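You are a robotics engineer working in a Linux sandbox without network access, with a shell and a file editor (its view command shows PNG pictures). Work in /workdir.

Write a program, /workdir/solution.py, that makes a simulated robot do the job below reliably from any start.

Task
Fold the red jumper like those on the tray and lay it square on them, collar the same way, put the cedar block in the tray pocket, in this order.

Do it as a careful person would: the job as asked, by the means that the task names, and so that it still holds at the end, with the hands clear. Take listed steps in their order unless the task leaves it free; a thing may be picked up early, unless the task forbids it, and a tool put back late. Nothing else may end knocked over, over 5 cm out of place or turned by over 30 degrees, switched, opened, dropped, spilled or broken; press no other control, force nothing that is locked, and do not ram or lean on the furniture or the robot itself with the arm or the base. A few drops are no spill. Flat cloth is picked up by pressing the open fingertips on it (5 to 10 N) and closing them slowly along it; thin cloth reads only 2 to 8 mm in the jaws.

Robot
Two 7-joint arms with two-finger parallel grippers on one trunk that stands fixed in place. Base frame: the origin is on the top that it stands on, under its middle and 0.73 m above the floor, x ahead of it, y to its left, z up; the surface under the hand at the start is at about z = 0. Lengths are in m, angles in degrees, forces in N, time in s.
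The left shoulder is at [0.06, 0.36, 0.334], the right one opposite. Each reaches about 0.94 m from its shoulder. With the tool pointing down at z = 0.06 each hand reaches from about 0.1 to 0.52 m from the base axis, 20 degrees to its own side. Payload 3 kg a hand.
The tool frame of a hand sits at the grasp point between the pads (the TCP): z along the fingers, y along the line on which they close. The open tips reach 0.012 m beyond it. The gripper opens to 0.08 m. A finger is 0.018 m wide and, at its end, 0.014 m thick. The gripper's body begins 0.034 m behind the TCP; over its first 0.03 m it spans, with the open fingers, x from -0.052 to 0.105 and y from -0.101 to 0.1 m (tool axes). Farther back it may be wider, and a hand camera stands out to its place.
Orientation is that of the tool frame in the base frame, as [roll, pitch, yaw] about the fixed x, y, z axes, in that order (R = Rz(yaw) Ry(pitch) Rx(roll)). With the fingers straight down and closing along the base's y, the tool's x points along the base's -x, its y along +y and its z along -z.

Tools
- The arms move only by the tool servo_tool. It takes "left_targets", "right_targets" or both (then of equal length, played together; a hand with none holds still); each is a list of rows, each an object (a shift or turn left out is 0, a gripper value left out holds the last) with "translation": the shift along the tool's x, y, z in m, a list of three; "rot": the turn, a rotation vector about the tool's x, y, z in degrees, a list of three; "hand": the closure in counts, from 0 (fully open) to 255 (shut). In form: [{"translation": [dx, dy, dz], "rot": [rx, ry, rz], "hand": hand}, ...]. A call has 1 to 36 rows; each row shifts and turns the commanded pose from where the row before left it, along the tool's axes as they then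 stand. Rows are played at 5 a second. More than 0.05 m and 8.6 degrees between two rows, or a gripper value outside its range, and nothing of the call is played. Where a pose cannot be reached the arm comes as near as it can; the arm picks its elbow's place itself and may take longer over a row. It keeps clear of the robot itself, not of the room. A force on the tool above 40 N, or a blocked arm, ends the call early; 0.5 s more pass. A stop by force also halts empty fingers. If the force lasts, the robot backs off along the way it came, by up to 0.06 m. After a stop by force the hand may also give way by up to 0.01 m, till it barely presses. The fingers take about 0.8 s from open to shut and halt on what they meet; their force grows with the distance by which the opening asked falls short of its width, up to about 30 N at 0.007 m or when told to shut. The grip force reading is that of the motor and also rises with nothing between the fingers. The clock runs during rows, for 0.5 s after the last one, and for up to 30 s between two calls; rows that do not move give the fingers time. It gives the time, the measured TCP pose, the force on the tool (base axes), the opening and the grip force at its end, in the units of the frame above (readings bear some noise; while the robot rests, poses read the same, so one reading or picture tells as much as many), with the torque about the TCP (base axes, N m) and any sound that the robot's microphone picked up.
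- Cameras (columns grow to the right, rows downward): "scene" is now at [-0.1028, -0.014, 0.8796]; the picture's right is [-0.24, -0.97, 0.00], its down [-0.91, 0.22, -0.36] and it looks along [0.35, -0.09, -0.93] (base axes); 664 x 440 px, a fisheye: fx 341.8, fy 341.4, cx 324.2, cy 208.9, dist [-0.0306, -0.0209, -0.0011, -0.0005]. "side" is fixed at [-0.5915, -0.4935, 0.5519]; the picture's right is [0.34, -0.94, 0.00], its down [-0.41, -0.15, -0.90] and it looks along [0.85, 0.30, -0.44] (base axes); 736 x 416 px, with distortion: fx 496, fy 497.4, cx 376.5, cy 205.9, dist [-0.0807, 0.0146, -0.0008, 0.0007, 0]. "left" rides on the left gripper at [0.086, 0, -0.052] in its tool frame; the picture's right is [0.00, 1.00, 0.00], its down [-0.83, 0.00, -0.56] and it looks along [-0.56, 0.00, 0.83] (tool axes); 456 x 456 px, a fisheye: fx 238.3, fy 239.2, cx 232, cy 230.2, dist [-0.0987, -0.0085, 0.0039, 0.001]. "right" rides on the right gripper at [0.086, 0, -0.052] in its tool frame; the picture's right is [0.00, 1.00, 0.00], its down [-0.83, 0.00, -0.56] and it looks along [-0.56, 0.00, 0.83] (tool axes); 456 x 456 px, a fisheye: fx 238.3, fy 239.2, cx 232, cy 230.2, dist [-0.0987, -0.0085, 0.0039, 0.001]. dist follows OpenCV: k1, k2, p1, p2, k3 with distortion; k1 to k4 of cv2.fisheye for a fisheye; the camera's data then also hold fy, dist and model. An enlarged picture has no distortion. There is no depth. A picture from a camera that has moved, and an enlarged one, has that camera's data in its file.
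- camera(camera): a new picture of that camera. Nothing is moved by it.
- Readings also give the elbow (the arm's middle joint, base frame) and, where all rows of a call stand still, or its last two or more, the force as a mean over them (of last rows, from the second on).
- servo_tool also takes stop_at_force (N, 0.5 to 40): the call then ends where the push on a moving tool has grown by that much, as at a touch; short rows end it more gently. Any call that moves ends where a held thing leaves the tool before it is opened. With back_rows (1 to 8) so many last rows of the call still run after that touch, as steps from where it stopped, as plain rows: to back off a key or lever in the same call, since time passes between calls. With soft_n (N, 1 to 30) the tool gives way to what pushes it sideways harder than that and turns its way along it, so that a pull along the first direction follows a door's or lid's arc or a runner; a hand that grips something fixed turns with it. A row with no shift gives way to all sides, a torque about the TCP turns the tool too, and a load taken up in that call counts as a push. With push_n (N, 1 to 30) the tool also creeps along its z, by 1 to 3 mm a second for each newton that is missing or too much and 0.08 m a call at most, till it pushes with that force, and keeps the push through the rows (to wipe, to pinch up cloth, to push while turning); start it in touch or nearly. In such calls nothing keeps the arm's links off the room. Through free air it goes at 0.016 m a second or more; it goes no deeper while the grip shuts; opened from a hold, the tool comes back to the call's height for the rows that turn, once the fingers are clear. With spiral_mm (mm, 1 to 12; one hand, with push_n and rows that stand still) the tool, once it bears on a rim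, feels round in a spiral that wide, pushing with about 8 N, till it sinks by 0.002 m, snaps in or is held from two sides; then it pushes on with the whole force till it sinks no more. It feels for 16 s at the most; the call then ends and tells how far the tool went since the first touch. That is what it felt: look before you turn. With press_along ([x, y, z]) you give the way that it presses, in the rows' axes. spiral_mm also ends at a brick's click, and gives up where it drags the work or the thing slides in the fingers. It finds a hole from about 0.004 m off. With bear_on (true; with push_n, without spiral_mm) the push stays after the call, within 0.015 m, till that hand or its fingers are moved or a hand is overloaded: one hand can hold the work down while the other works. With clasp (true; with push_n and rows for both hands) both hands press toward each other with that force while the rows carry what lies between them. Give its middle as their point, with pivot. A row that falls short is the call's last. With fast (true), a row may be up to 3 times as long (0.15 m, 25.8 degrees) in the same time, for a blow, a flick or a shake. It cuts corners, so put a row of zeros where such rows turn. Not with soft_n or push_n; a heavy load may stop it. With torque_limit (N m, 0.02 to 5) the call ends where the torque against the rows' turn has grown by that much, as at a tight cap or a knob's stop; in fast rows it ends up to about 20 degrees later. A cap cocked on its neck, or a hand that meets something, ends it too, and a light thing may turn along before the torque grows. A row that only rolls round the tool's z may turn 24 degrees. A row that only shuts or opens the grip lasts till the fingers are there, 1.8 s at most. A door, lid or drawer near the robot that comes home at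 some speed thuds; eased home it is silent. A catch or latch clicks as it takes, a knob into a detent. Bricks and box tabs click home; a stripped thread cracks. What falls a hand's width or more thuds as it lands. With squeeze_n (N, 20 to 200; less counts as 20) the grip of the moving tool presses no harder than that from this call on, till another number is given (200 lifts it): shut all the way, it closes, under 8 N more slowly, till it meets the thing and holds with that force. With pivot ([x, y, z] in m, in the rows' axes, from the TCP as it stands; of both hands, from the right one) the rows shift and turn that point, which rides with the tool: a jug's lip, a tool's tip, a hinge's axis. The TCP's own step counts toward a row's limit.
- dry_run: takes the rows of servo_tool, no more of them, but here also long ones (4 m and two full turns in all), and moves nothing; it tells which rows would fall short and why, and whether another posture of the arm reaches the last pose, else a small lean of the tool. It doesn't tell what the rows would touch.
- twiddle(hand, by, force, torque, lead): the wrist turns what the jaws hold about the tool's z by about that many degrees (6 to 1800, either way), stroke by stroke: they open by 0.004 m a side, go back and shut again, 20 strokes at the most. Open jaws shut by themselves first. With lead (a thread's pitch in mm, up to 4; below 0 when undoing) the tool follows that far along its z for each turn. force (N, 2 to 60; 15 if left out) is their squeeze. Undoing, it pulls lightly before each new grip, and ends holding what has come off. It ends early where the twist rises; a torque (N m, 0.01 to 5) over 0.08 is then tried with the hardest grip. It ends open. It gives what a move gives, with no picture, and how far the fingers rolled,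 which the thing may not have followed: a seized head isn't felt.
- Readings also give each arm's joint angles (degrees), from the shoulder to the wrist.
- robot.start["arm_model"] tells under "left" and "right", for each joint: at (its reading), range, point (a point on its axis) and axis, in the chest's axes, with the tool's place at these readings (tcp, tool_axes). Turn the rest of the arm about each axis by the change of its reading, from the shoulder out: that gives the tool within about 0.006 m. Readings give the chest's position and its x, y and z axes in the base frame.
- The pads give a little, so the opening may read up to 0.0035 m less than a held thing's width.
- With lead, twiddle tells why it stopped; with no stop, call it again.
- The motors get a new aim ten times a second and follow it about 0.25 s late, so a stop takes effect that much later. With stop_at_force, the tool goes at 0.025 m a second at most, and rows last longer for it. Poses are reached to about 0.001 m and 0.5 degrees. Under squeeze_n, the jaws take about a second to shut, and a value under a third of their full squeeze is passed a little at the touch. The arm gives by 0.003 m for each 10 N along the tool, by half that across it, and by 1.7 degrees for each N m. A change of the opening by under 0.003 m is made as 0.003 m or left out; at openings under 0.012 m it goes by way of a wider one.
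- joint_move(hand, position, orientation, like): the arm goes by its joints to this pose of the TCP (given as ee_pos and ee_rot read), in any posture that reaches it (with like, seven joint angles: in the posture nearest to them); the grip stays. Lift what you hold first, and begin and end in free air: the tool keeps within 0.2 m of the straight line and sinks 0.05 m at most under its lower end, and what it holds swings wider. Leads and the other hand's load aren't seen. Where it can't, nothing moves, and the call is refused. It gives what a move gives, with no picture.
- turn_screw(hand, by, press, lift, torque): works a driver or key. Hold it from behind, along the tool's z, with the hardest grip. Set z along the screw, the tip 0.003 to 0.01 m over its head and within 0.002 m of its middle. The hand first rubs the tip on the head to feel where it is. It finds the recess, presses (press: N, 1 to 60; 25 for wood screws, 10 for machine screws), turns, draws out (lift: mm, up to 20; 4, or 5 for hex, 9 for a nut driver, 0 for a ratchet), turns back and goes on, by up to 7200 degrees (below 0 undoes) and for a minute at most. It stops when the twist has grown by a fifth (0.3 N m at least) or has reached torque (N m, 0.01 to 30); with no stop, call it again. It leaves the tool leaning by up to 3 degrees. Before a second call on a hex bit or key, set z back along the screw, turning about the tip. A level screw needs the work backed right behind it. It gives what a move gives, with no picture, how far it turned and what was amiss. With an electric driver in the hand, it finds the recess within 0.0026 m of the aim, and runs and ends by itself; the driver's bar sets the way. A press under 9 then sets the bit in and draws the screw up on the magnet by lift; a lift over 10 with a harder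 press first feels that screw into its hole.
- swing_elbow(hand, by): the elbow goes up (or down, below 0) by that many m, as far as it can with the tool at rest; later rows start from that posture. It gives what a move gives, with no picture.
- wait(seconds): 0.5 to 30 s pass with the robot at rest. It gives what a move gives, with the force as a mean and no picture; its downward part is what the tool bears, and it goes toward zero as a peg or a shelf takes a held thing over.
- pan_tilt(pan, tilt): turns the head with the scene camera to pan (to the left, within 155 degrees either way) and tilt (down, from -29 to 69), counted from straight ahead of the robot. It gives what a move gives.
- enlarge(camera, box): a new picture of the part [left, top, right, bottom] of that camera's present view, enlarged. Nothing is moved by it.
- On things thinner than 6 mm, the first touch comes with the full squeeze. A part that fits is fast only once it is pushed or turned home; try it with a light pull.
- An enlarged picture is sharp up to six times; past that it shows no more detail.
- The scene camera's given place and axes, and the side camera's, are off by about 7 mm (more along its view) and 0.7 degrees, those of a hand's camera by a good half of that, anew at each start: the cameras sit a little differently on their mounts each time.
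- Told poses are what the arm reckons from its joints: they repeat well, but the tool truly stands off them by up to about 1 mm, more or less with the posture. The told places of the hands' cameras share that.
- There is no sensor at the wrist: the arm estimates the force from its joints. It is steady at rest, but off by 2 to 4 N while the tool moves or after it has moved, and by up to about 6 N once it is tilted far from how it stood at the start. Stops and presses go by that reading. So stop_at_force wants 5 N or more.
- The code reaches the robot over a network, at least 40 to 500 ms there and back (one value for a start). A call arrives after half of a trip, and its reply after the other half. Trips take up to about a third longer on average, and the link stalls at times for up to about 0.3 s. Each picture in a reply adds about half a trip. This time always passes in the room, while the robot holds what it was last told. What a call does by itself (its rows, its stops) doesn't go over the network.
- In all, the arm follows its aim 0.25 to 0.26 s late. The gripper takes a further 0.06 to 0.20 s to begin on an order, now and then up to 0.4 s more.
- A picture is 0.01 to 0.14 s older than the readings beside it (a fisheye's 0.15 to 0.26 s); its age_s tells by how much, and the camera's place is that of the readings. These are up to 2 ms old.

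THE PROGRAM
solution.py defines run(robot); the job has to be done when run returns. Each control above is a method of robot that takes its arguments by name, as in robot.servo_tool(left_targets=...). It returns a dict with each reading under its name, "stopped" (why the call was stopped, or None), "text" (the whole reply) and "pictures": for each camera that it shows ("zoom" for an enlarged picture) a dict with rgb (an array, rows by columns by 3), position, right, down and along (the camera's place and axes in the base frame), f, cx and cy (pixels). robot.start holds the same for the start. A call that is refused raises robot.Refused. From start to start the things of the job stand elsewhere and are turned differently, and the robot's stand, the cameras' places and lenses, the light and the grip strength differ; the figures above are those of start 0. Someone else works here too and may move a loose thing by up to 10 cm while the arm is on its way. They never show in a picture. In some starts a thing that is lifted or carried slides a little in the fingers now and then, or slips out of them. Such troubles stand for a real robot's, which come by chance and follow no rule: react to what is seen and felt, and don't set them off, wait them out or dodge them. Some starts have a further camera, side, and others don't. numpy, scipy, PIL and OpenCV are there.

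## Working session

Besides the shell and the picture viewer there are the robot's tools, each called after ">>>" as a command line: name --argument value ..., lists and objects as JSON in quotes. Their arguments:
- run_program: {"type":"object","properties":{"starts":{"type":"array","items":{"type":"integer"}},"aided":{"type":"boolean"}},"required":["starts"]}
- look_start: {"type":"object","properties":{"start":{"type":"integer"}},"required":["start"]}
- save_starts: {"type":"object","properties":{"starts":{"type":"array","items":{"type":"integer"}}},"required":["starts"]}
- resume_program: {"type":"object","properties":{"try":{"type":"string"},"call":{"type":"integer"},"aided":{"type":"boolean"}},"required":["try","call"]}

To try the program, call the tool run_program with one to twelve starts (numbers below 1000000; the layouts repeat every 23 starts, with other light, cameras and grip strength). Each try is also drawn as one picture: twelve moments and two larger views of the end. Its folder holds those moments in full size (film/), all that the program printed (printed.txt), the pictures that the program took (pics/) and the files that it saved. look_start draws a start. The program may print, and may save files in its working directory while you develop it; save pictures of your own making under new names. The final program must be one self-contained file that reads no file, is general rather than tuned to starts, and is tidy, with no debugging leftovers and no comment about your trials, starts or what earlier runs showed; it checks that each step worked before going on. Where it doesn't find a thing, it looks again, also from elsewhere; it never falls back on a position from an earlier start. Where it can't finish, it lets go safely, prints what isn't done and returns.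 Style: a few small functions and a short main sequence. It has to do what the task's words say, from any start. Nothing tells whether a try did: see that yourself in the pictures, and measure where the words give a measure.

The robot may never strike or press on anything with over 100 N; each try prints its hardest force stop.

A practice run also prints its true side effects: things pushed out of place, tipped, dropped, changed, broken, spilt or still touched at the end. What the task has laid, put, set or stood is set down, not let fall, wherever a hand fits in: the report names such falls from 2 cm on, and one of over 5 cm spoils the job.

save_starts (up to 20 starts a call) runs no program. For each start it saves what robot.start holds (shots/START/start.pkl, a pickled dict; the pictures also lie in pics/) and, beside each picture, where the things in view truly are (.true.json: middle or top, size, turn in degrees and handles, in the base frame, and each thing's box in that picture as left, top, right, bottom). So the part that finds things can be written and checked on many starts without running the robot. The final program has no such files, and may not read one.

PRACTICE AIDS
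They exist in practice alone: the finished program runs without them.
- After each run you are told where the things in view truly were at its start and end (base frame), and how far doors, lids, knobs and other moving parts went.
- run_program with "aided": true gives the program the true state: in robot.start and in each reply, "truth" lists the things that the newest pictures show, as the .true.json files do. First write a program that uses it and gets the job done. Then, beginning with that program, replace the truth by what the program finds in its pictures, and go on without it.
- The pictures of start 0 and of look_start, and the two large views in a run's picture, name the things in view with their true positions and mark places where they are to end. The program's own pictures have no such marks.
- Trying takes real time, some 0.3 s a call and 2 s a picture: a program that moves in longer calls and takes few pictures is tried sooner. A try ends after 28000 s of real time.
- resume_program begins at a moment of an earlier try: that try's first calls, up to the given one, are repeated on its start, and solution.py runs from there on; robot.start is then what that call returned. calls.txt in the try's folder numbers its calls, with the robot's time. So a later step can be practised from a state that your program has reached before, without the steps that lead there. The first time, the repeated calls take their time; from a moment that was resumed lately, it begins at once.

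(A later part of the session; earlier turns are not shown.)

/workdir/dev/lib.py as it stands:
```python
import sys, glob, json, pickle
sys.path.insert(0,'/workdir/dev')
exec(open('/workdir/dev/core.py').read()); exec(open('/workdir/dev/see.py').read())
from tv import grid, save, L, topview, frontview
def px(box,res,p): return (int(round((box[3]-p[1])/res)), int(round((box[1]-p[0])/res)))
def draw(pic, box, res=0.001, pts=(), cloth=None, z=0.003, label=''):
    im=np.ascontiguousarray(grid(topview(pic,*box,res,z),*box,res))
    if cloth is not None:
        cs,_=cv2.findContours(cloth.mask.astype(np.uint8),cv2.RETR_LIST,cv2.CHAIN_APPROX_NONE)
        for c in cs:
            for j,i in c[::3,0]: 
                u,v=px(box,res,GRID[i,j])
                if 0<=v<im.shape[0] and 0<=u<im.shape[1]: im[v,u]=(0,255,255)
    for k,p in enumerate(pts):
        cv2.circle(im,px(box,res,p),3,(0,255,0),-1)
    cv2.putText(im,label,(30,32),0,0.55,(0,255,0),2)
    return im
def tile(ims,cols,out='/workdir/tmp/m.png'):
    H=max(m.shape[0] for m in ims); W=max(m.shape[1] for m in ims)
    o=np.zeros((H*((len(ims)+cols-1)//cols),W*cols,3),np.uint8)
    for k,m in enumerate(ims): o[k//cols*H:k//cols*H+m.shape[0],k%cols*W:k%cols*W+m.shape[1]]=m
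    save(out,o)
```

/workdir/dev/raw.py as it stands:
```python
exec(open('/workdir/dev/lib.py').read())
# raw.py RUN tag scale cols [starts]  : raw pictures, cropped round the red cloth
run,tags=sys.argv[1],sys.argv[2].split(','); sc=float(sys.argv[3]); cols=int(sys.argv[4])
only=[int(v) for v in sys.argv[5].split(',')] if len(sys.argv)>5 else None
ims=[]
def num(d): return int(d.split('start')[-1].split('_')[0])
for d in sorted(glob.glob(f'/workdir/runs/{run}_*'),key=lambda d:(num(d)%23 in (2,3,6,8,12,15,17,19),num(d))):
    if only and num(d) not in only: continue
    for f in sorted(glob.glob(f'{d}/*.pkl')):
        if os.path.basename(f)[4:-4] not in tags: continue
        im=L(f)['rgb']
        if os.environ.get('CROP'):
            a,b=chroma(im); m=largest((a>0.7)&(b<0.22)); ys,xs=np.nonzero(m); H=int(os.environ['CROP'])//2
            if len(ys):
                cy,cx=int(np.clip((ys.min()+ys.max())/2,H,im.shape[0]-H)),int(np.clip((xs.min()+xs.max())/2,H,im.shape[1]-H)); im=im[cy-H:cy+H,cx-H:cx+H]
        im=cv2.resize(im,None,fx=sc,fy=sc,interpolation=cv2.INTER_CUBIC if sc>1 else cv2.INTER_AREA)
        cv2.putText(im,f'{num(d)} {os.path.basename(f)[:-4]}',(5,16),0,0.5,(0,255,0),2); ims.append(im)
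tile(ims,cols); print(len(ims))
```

```bash
cd /workdir; for s in 0 10 55 16; do grep -E "edges" runs/015_start$s/log.txt; grep -B4 -A2 "stopped in" runs/015_start$s/log.txt | head -7 | cut -c1-170; done; for s in 2 8 26 31; do echo "## $s"; grep -B3 -A2 -E "stopped in|reach" runs/015_start$s/log.txt | head -6| cut -c1-170; done; python3 dev/raw.py 015 end 0.7 4 0,10,2,31
```

```text
edges 0.622 0.878
[21] servo_tool real 6 sim 44.7  
    near [0.587 0.622 0.091] [-75.  30.   0.] F [-3.0, -0.6, -3.4] w 0.0 q [115, -34, -149, 133, -25, -7, -91] elb [0.2  0.56 0.56] 
    far [ 0.585 -0.038  0.091] [90. 30. 15.] F [-7.5, 1.0, -1.2] w 0.0 q [38, 33, -3, 131, 14, -18, -69] elb [ 0.25 -0.22  0.56] 
    T [[0.121, 0.622, 0.003], [0.22, 0.787, 0.003], [0.138, 0.76, 0.035], [0.118, 0.665, 0.001]] [0.207, 0.698, 0.004] 0.19 0.07
[22] servo_tool real 1 sim 45.6 stopped in row 2 (left hand): the force on the tool passed its limit at 40 N (the readings are from after the  
    near [0.581 0.621 0.091] [-75.   0.   0.] F [-1.9, -1.4, -0.7] w 0.0 q [117, -32, -150, 133, -24, -2, -90] elb [0.2  0.55 0.56] 
    far [ 0.583 -0.038  0.091] [90.  0.  0.] F [0.2, -1.5, -1.8] w 0.0 q [39, 32, -4, 131, 14, -16, -69] elb [ 0.25 -0.22  0.56] 
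edges 0.63 0.868
[20] servo_tool real 3 sim 43.5  
    near [0.245 0.601 0.359] [-75. -12. -15.] F [1.3, 0.2, 0.6] w 0.0 q [-47, -32, -5, 144, -2, 88, -125] elb [-0.01  0.29  0.64] 
    far [ 0.245 -0.06   0.361] [ 90. -10.  -1.] F [0.1, -1.9, -0.1] w 0.0 q [39, -33, 13, 144, 14, 76, -45] elb [-0.03 -0.41  0.64] 
    T [[0.058, 0.552, 0.003], [0.228, 0.642, 0.003], [0.143, 0.661, 0.035], [0.078, 0.59, 0.001]] [0.17, 0.572, 0.004] 0.19 0.07
[21] servo_tool real 5 sim 48.1 stopped in row 19 (right hand): the force on the tool passed its limit at 40 N (the readings are from after th 
    near [0.583 0.6   0.093] [-75.  30.   0.] F [-2.9, 3.0, 2.4] w 0.0046 q [-50, 29, 31, 130, 59, -3, -160] elb [0.23 0.5  0.58] 
    far [ 0.582 -0.062  0.092] [90. 30. 15.] F [-1.9, -1.6, -1.2] w 0.0 q [28, 31, 7, 132, 25, -17, -82] elb [ 0.26 -0.24  0.56] 
edges 0.636 0.874
[20] servo_tool real 2 sim 43.2  
    near [0.251 0.6   0.36 ] [-75. -12. -14.] F [1.6, -0.3, -1.5] w 0.0 q [-1, -45, -42, 142, -21, 93, -101] elb [-0.12  0.41  0.6 ] ELBOWBACK
    far [ 0.251 -0.06   0.36 ] [90. -9.  0.] F [1.1, 0.1, 0.8] w 0.0 q [38, -33, 13, 145, 15, 74, -46] elb [-0.03 -0.41  0.64] 
    T [[0.169, 0.578, 0.003], [0.24, 0.756, 0.003], [0.163, 0.717, 0.035], [0.159, 0.62, 0.001]] [0.241, 0.666, 0.004] 0.19 0.07
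[21] servo_tool real 5 sim 47.9 stopped in row 19 (left hand): the force on the tool passed its limit at 40 N (the readings are from after the 
    near [0.582 0.601 0.096] [-75.  30.   0.] F [-3.1, 0.9, -0.7] w 0.0 q [117, -31, -150, 135, -27, -4, -87] elb [0.2  0.54 0.57] 
    far [ 0.58  -0.059  0.094] [90. 30. 15.] F [-1.0, 0.2, -0.1] w 0.0 q [29, 30, 6, 132, 25, -14, -83] elb [ 0.25 -0.24  0.57] 
edges 0.628 0.88
[21] servo_tool real 5 sim 47.7  
    near [0.589 0.629 0.088] [-75.  30.   0.] F [-14.5, 4.9, 0.5] w 0.0 q [2, 31, -26, 123, 98, 22, -184] elb [0.29 0.39 0.57] 
    far [ 0.587 -0.027  0.088] [90. 30. 15.] F [-22.2, -2.1, -1.6] w 0.0 q [42, 34, -6, 130, 12, -18, -65] elb [ 0.25 -0.2   0.55] 
    T [[0.052, 0.571, 0.003], [0.123, 0.749, 0.003], [0.046, 0.71, 0.035], [0.042, 0.613, 0.001]] [0.124, 0.659, 0.004] 0.18 0.07
[22] servo_tool real 2 sim 48.9 stopped in row 3 (left hand): the force on the tool passed its limit at 44 N (the readings are from after the  
    near [0.581 0.628 0.096] [-75.   0.   0.] F [2.4, 0.8, 2.2] w 0.0 q [3, 29, -27, 124, 88, 20, -175] elb [0.28 0.39 0.57] 
    far [ 0.582 -0.03   0.093] [90.  0.  0.] F [-0.1, 0.2, 0.0] w 0.0 q [46, 32, -10, 130, 13, -11, -63] elb [ 0.24 -0.2   0.56] 
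## 2
    far [ 0.321 -0.03   0.086] [90.  0.  0.] F [0.9, 0.1, 0.8] w 0.0499 q [52, 10, 0, 152, 1, 19, -40] elb [ 0.14 -0.25  0.63] 
[49] servo_tool real 1 sim 100.6  
    far [ 0.321 -0.03   0.086] [90.  0.  0.] F [1.6, 0.2, -0.4] w 0.0 q [52, 10, 0, 152, 1, 18, -40] elb [ 0.14 -0.25  0.63] 
[50] servo_tool real 4 sim 103.9  ['right hand out of reach, approached as far as the arm can: row 13 (row 13: the arm would meet the other arm; short by 0.012 m and 2.0 
    far [0.229 0.262 0.205] [162.   0.   0.] F [1.1, 1.3, -0.6] w 0.0 q [62, 25, 14, 104, -8, 52, -68] elb [ 0.14 -0.17  0.59] 
TROUBLE Traceback (most recent call last):
## 8
    near [0.389 0.388 0.108] [-90.  -2.  -0.] F [-0.8, -1.0, -0.1] w 0.0349 q [24, -7, -32, 167, -10, 21, -88] elb [0.11 0.39 0.66] 
[37] joint_move real 3 sim 72.2  
    far [0.389 0.192 0.109] [90.  0.  0.] F [-1.0, -1.5, 0.6] w 0.0349 q [69, 34, -10, 106, 8, 41, -36] elb [ 0.16 -0.14  0.55] 
[38] servo_tool real 3 sim 73.8 stopped in row 3 (left hand): the arm was blocked (arm near the other arm); the commanded pose is now the meas 
    near [0.391 0.389 0.051] [-90.   0.   0.] F [-1.5, 0.1, -0.9] w 0.0349 q [16, 9, -14, 165, 25, 7, -113] elb [0.19 0.34 0.63] 
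    far [0.39  0.192 0.049] [90.  0.  0.] F [0.1, -1.5, 0.1] w 0.0349 q [67, 40, -8, 105, 10, 36, -37] elb [ 0.18 -0.12  0.52] 
## 26
    far [ 0.208 -0.041  0.099] [90. -4.  7.] F [0.0, 0.1, 1.0] w 0.0 q [58, -1, 11, 166, 31, 11, -51] elb [ 0.09 -0.29  0.65] 
    T [[0.311, 0.604, 0.003], [0.208, 0.766, 0.003], [0.291, 0.741, 0.035], [0.313, 0.647, 0.001]] [0.223, 0.677, 0.004] 0.19 0.07
frame [0.247 0.29 ]
[31] servo_tool real 5 sim 64.7  ['right hand out of reach, approached as far as the arm can: row 13 (row 13: the arm would meet the other arm; short by 0.019 m and 3.0 d
    far [0.215 0.283 0.202] [162.   0.   0.] F [-1.2, -0.8, 0.4] w 0.0 q [34, 39, 50, 98, -34, 59, -54] elb [ 0.22 -0.17  0.55] 
TROUBLE Traceback (most recent call last):
## 31
    far [ 0.169 -0.04   0.1  ] [90. -5.  2.] F [0.2, -0.5, 1.0] w 0.0 q [73, -3, -1, 167, 16, 16, -33] elb [ 0.08 -0.3   0.65] 
    T [[0.291, 0.521, 0.003], [0.166, 0.667, 0.003], [0.252, 0.654, 0.035], [0.287, 0.564, 0.001]] [0.194, 0.581, 0.004] 0.19 0.07
frame [0.209 0.29 ]
[31] servo_tool real 3 sim 61.6  ['right hand out of reach, approached as far as the arm can: row 11 (row 11: the arm would meet the other arm; short by 0.028 m and 4.0 d
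    far [0.178 0.219 0.213] [162.   0.   0.] F [-0.1, -1.0, 0.3] w 0.0 q [79, 15, -1, 117, 1, 48, -64] elb [ 0.09 -0.2   0.62] 
TROUBLE Traceback (most recent call last):
8
```

View /workdir/tmp/m.png

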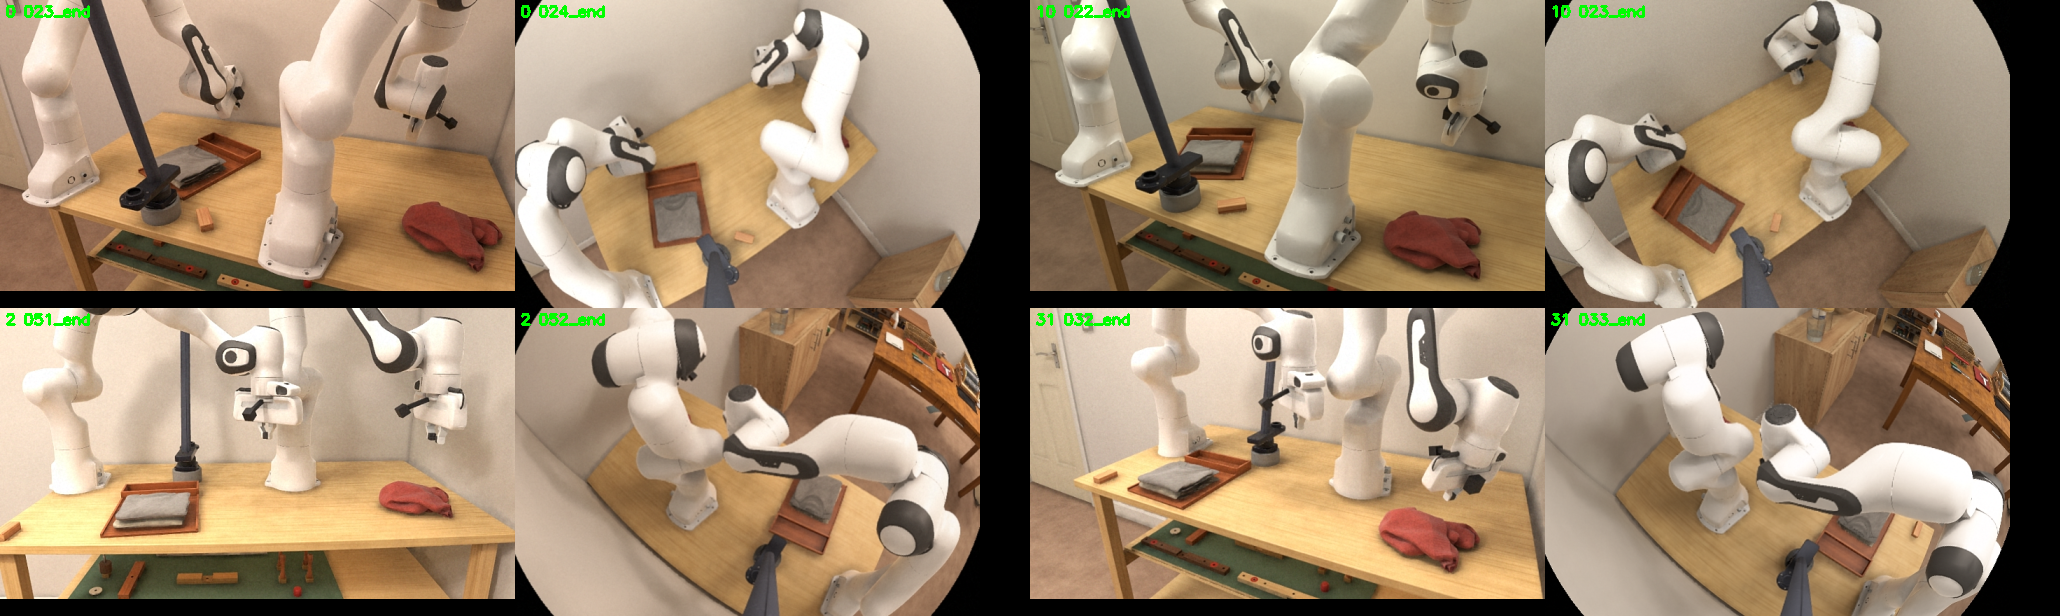

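```bash
cd /workdir && ls . dev runs && cat dev/core.py
```

```text
.:
dev
pics
runs
shots
solution.py
start0
tmp

dev:
base.py
chk.sh
core.py
core_old.py
core_v2.py
core_v3.py
e1.py
e2.py
e3.py
e4.py
e5.py
e6.py
e7.py
e8.py
e9.py
k1.py
kin.py
lib.py
mont.py
ov.py
raw.py
see.py
see_v2.py
tv.py

runs:
003_start0
004_start0
005_start0
005_start2
005_start5
005_start8
006_start0
006_start1
006_start12
006_start2
006_start3
006_start4
006_start5
006_start6
007_start100
007_start123
007_start31
007_start54
007_start77
007_start8
008_start0
008_start2
008_start24
008_start26
008_start30
008_start35
008_start5
008_start50
008_start52
008_start55
008_start61
008_start8
009_start0
009_start2
009_start5
009_start8
010_start0
010_start2
010_start8
011_start0
011_start2
011_start24
011_start26
011_start30
011_start33
011_start35
011_start5
011_start50
011_start52
011_start55
011_start8
012_start0
012_start26
012_start28
012_start8
013_start0
013_start2
013_start24
013_start31
013_start33
013_start50
013_start52
013_start55
013_start7
013_start74
013_start81
013_start82
014_start1
014_start10
014_start11
014_start12
014_start16
014_start2
014_start25
014_start31
014_start35
014_start54
014_start8
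014_start9
015_start0
015_start10
015_start12
015_start16
015_start2
015_start26
015_start28
015_start31
015_start52
015_start55
015_start8
import time, pickle, os  #dbg
import numpy as np
np.set_printoptions(suppress=True)  #dbg
import cv2
from scipy import ndimage
from scipy.spatial.transform import Rotation as Rot

NEAR, FAR = HANDS = ("near", "far")
SIDE = {NEAR: 1, FAR: -1}
DOWN = np.diag([-1.0, 1.0, -1.0])
UP = np.array([0, 0, 1.0, 0, 0, 0])
CAMERA_AT = np.array([0.086, 0.0, -0.052])
WRIST_BACK, WRIST_ASIDE = 0.207, 0.088
UPPER_ARM, FOREARM = 0.3266, 0.3928
FOLDED, STRETCHED, ELBOW_BACK = 0.25, 0.69, 1.88


class Trouble(Exception):
    """A step didn't come out as it should."""


def unit(v):
    return np.asarray(v, float) / (np.linalg.norm(v, axis=-1, keepdims=True) + 1e-12)


def heading(v):
    return np.degrees(np.arctan2(v[1], v[0]))


def toward(angle):
    return np.array([np.cos(np.radians(angle)), np.sin(np.radians(angle))])


def across(v):
    return np.array([-v[1], v[0]])


def wrap(angle):
    return (angle + 180) % 360 - 180


def counts(width):
    return int(round(255 * (1 - width / 0.08)))


def pose(xy, z, yaw, lean=(0, 0)):
    """x, y, z, the yaw that the hand's camera faces, and the lean of the tips in x and y."""
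    return np.array([xy[0], xy[1], z, yaw, lean[0], lean[1]], float)


def rotation(p):
    lean = Rot.from_rotvec([p[5], -p[4], 0], degrees=True)
    return (lean * Rot.from_euler("z", p[3], degrees=True)).as_matrix() @ DOWN


def view(xy, height, yaw, lean=20):
    """The pose that puts a hand's camera over this place, with the fingers out of its way."""
    p = pose(xy, height, yaw, -lean * toward(yaw))
    p[:3] -= rotation(p) @ CAMERA_AT
    return p


def project(pic, points):
    p = np.asarray(points, float) - pic["position"]
    x, y, z = p @ pic["right"], p @ pic["down"], p @ pic["along"]
    r = np.hypot(x, y) + 1e-12
    angle = np.arctan2(r, z)
    if pic.get("model") == "fisheye":
        spread = angle * np.polyval(np.r_[pic["dist"][3::-1], 1], angle ** 2)
    else:
        spread = np.tan(np.minimum(angle, 1.3))
    spread = np.where(angle < 1.3, spread, 100) / r
    return np.stack([pic["cx"] + pic["f"] * x * spread, pic["cy"] + pic.get("fy", pic["f"]) * y * spread], -1)


class Arms:
    """Both arms, in the base frame mirrored so that the near arm and the jumper are at positive y."""

    def __init__(self, robot, side):
        self.robot, self.now, self.side = robot, robot.start, side
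        self.n = 0  #dbg
        self.mirror = np.array([1.0, side, 1.0])
        self.name = dict(zip(HANDS[::side], ("left", "right")))
        feet = {h: robot.start["arm_model"][self.name[h]]["point"][0] for h in HANDS}
        self.shoulder = {h: (np.array([*feet[h][:2], 0]) + robot.start["chest position"]) * self.mirror for h in HANDS}
        self.aim = {h: pose((0, 0), 0, 0) for h in HANDS}
        self.aim = {h: self.measured(h) for h in HANDS}

    def call(self, name, **arguments):
        t = time.time()  #dbg
        self.n += 1  #dbg
        try:
            reply = getattr(self.robot, name)(**arguments)
        except self.robot.Refused as refusal:
            self.log(f"[{self.n}] {name} REFUSED {refusal}")  #dbg
            raise Trouble(str(refusal))
        if "left_ee_pos" in reply:
            self.now = reply
        extra = [l for l in reply['text'].split('\n') if l.split(':')[0] not in self.robot.start and not any(k in l for k in ('joints allow', 'mean force', 'so far', 'stopped in'))] if name not in ('camera', 'enlarge') else ''  #dbg
        if name not in ('camera', 'enlarge'): self.log(f"[{self.n}] {name} real {time.time()-t:.0f} sim {reply.get('time')} {str(reply.get('stopped') or '')[:110]} {str(extra or '')[:220]}")  #dbg
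        return reply

    def log(self, *a):  #dbg
        with open('log.txt', 'a') as f: print(*[np.round(x, 3) if isinstance(x, (float, np.ndarray, np.floating)) else x for x in a], file=f)  #dbg

    def show(self, h):  #dbg
        r, n = self.now, self.name[h]  #dbg
        self.log('   ', h, self.at(h), self.aim[h][3:].round(), 'F', r[n+'_force'], 'w', str(r[n+'_gripper_width']), 'q', np.round(r[n+'_joint angles']).astype(int).tolist(), 'elb', np.round(self.mirror * r[n+'_elbow'], 2), 'ELBOWBACK' * (r[n+'_elbow'][0] < -0.07))  #dbg

    def truth(self, name='red jumper'):  #dbg
        for x in self.now.get('truth') or []:  #dbg
            if x['name'] == name: return {k: np.array(v) * self.mirror if k in ('centre', 'top', 'own_corners', 'neck', 'corners') else v * self.side if k == 'yaw' else v for k, v in x.items()}  #dbg

    def tr(self):  #dbg
        t = self.truth()  #dbg
        if t: self.log('    T', *[np.round(t[k], 3).tolist() for k in ('own_corners', 'neck', 'lies_open', 'top_z')])  #dbg

    def snap(self, camera, tag=None, box=None):
        camera = self.name.get(camera, camera)
        if box is None:
            pic = self.call("camera", camera=camera)["pictures"][camera]
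        else:
            pic = self.call("enlarge", camera=camera, box=[int(v) for v in box])["pictures"]["zoom"]
        pic = {**pic, **{k: np.array(pic[k]) * self.mirror for k in ("position", "right", "down", "along")}}
        pic['truth'] = self.truth()  #dbg
        pickle.dump(pic, open(f'{self.n:03d}_{tag}.pkl', 'wb'))  #dbg
        return pic

    def at(self, hand):
        return self.mirror * self.now[self.name[hand] + "_ee_pos"]

    def mirrored(self, axes):
        return axes * np.outer(self.mirror, self.mirror)

    def axes(self, hand):
        return self.mirrored(Rot.from_euler("xyz", self.now[self.name[hand] + "_ee_rot"], degrees=True).as_matrix())

    def width(self, hand):
        return self.now[self.name[hand] + "_gripper_width"]

    def measured(self, hand):
        axes = self.axes(hand)
        lean = np.degrees(np.arccos(np.clip(-axes[2, 2], -1, 1))) * unit(axes[:2, 2])
        upright = rotation(pose((0, 0), 0, 0, lean)).T @ axes
        yaw = self.aim[hand][3] + wrap(-heading(upright[:, 0]) - self.aim[hand][3])
        return pose(self.at(hand), self.at(hand)[2], yaw, lean)

    def outward(self, hand, xy):
        return unit(np.asarray(xy)[:2] - self.shoulder[hand][:2])

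    def yaw_for(self, hand, xy, yaw, liked):
        """That yaw or its opposite: the one nearer to the liked one that the wrist can take at that place."""
        middle = heading(self.outward(hand, xy)) - 45 * SIDE[hand]
        middle = np.clip(liked, middle - 65, middle + 65)
        return middle + (yaw - middle + 90) % 180 - 90

    def strain(self, hand, p, leans):
        """For each lean, by how much the arm is folded, stretched or tipped back too far at this place."""
        size = np.radians(np.linalg.norm(leans, axis=1, keepdims=True))
        tips = np.hstack([np.sin(size) * unit(leans), -np.cos(size)])
        back = np.r_[-self.outward(hand, p), 0]
        wrist = p[:3] - WRIST_BACK * tips + WRIST_ASIDE * unit(back - (tips @ back)[:, None] * tips)
        span = np.linalg.norm(wrist - self.shoulder[hand], axis=1)
        rise = np.arcsin((wrist[:, 2] - self.shoulder[hand][2]) / span)
        rise += np.arccos(np.clip((UPPER_ARM ** 2 + span ** 2 - FOREARM ** 2) / (2 * UPPER_ARM * span), -1, 1))
        return np.max([FOLDED - span, span - STRETCHED, 0.2 * (rise - ELBOW_BACK), 0 * span], axis=0)

    def eased(self, hand, p, way=None, limits=(-60, 65)):
        """The pose, leant along way just enough to be in easy reach."""
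        more = np.arange(*limits, 0.5)
        leans = p[4:] + more[:, None] * (self.outward(hand, p) if way is None else way)
        return np.r_[p[:4], leans[np.argmin(np.abs(more) + 1e4 * self.strain(hand, p, leans))]]

    def stance(self, hand, xy, z, yaw):
        """A pose with level fingertips and a yaw as near to this one as the arm's reach allows."""
        radial = (heading(self.outward(hand, xy)) - yaw + 90) % 180 - 90
        for turn in np.linspace(0, radial, 10):
            p = self.eased(hand, pose(xy, z, yaw + turn), toward(yaw + turn), (-35, 15))
            if self.strain(hand, p, p[None, 4:])[0] < 0.002:
                return p
        raise Trouble(f"the {self.name[hand]} hand can't reach {np.round(xy * self.mirror[:2], 2)}")

    def go(self, hand, p):
        """Take a hand through free air to a pose, with its elbow up."""
        p = self.eased(hand, p)
        swing = heading(self.outward(hand, p))
        reach = np.linalg.norm(p[:2] - self.shoulder[hand][:2])
        like = [-SIDE[hand] * swing, 90 * (reach - 0.2 - p[2]), 0, 120, 0, 55, SIDE[hand] * (p[3] - swing)]
        try:
            reply = self.call("joint_move", hand=self.name[hand], position=(p[:3] * self.mirror).tolist(), like=[float(v) for v in like],
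                              orientation=Rot.from_matrix(self.mirrored(rotation(p))).as_euler("xyz", degrees=True).tolist())
        except Trouble:
            return self.move({hand: [p]})
        self.aim[hand] = p
        self.show(hand)  #dbg
        self.check(reply, [hand])

    def check(self, reply, hands):
        if reply["stopped"] or any(np.linalg.norm(self.at(h) - self.aim[h][:3]) > 0.015 for h in hands):
            self.aim.update({h: self.measured(h) for h in hands})
            raise Trouble(reply["stopped"] or "a hand fell short")

    def path(self, ways, speed):
        """Way points of each hand, turned into poses a fifth of a second apart."""
        start, steps = {h: self.measured(h) for h in ways}, {h: [] for h in ways}
        for ends in zip(*[zip([start[h]] + w[:-1], w) for h, w in ways.items()]):
            legs = np.array([[self.eased(h, p) for p in np.linspace(a, b, 25)] for h, (a, b) in zip(ways, ends)])
            legs[:, 0] = [([start[h]] + steps[h])[-1] for h in ways]
            gaps = np.diff(legs, axis=1)
            cost = np.maximum(np.linalg.norm(gaps[..., :3], axis=2) * 5 / speed, np.linalg.norm(gaps[..., 3:], axis=2) / 7.5)
            clock = np.r_[0, np.cumsum(cost.max(0) + 1e-6)]
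            ticks = np.linspace(0, clock[-1], int(np.ceil(clock[-1])) + 1)[1:]
            for h, leg in zip(ways, legs):
                steps[h] += list(np.array([np.interp(ticks, clock, c) for c in leg.T]).T)
        return {h: [*s[:-1], 0.4 * ([start[h]] + s)[-2] + 0.6 * s[-1], s[-1]] for h, s in steps.items()}

    def rows(self, hand, poses):
        here, axes, rows = self.at(hand), self.axes(hand), []
        for p in poses:
            then = rotation(p)
            rows.append({"translation": (axes.T @ (p[:3] - here) * self.mirror).tolist(),
                         "rot": Rot.from_matrix(self.mirrored(axes.T @ then)).as_rotvec(degrees=True).tolist()})
            here, axes = p[:3], then
        return rows

    def play(self, rows, **options):
        for first in range(0, max(map(len, rows.values())), 36):
            reply = self.call("servo_tool", **{self.name[h] + "_targets": r[first:first + 36] for h, r in rows.items()}, **options)
            if reply["stopped"]:
                break
        for h in rows: self.show(h)  #dbg
        return reply

    def move(self, ways, speed=0.23, opening=None, rest=0):
        """Take the hands through their way points together."""
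        steps = self.path(ways, speed)
        rows = {h: self.rows(h, s + s[-1:] * rest) for h, s in steps.items()}
        for h in ways:
            self.aim[h] = steps[h][-1]
            if opening is not None:
                rows[h][0]["hand"] = counts(opening)
        self.check(self.play(rows), ways)

    def fingers(self, hands, widths, **options):
        return self.play({h: [{"hand": counts(w)} for w in widths] for h in hands}, **options)
```

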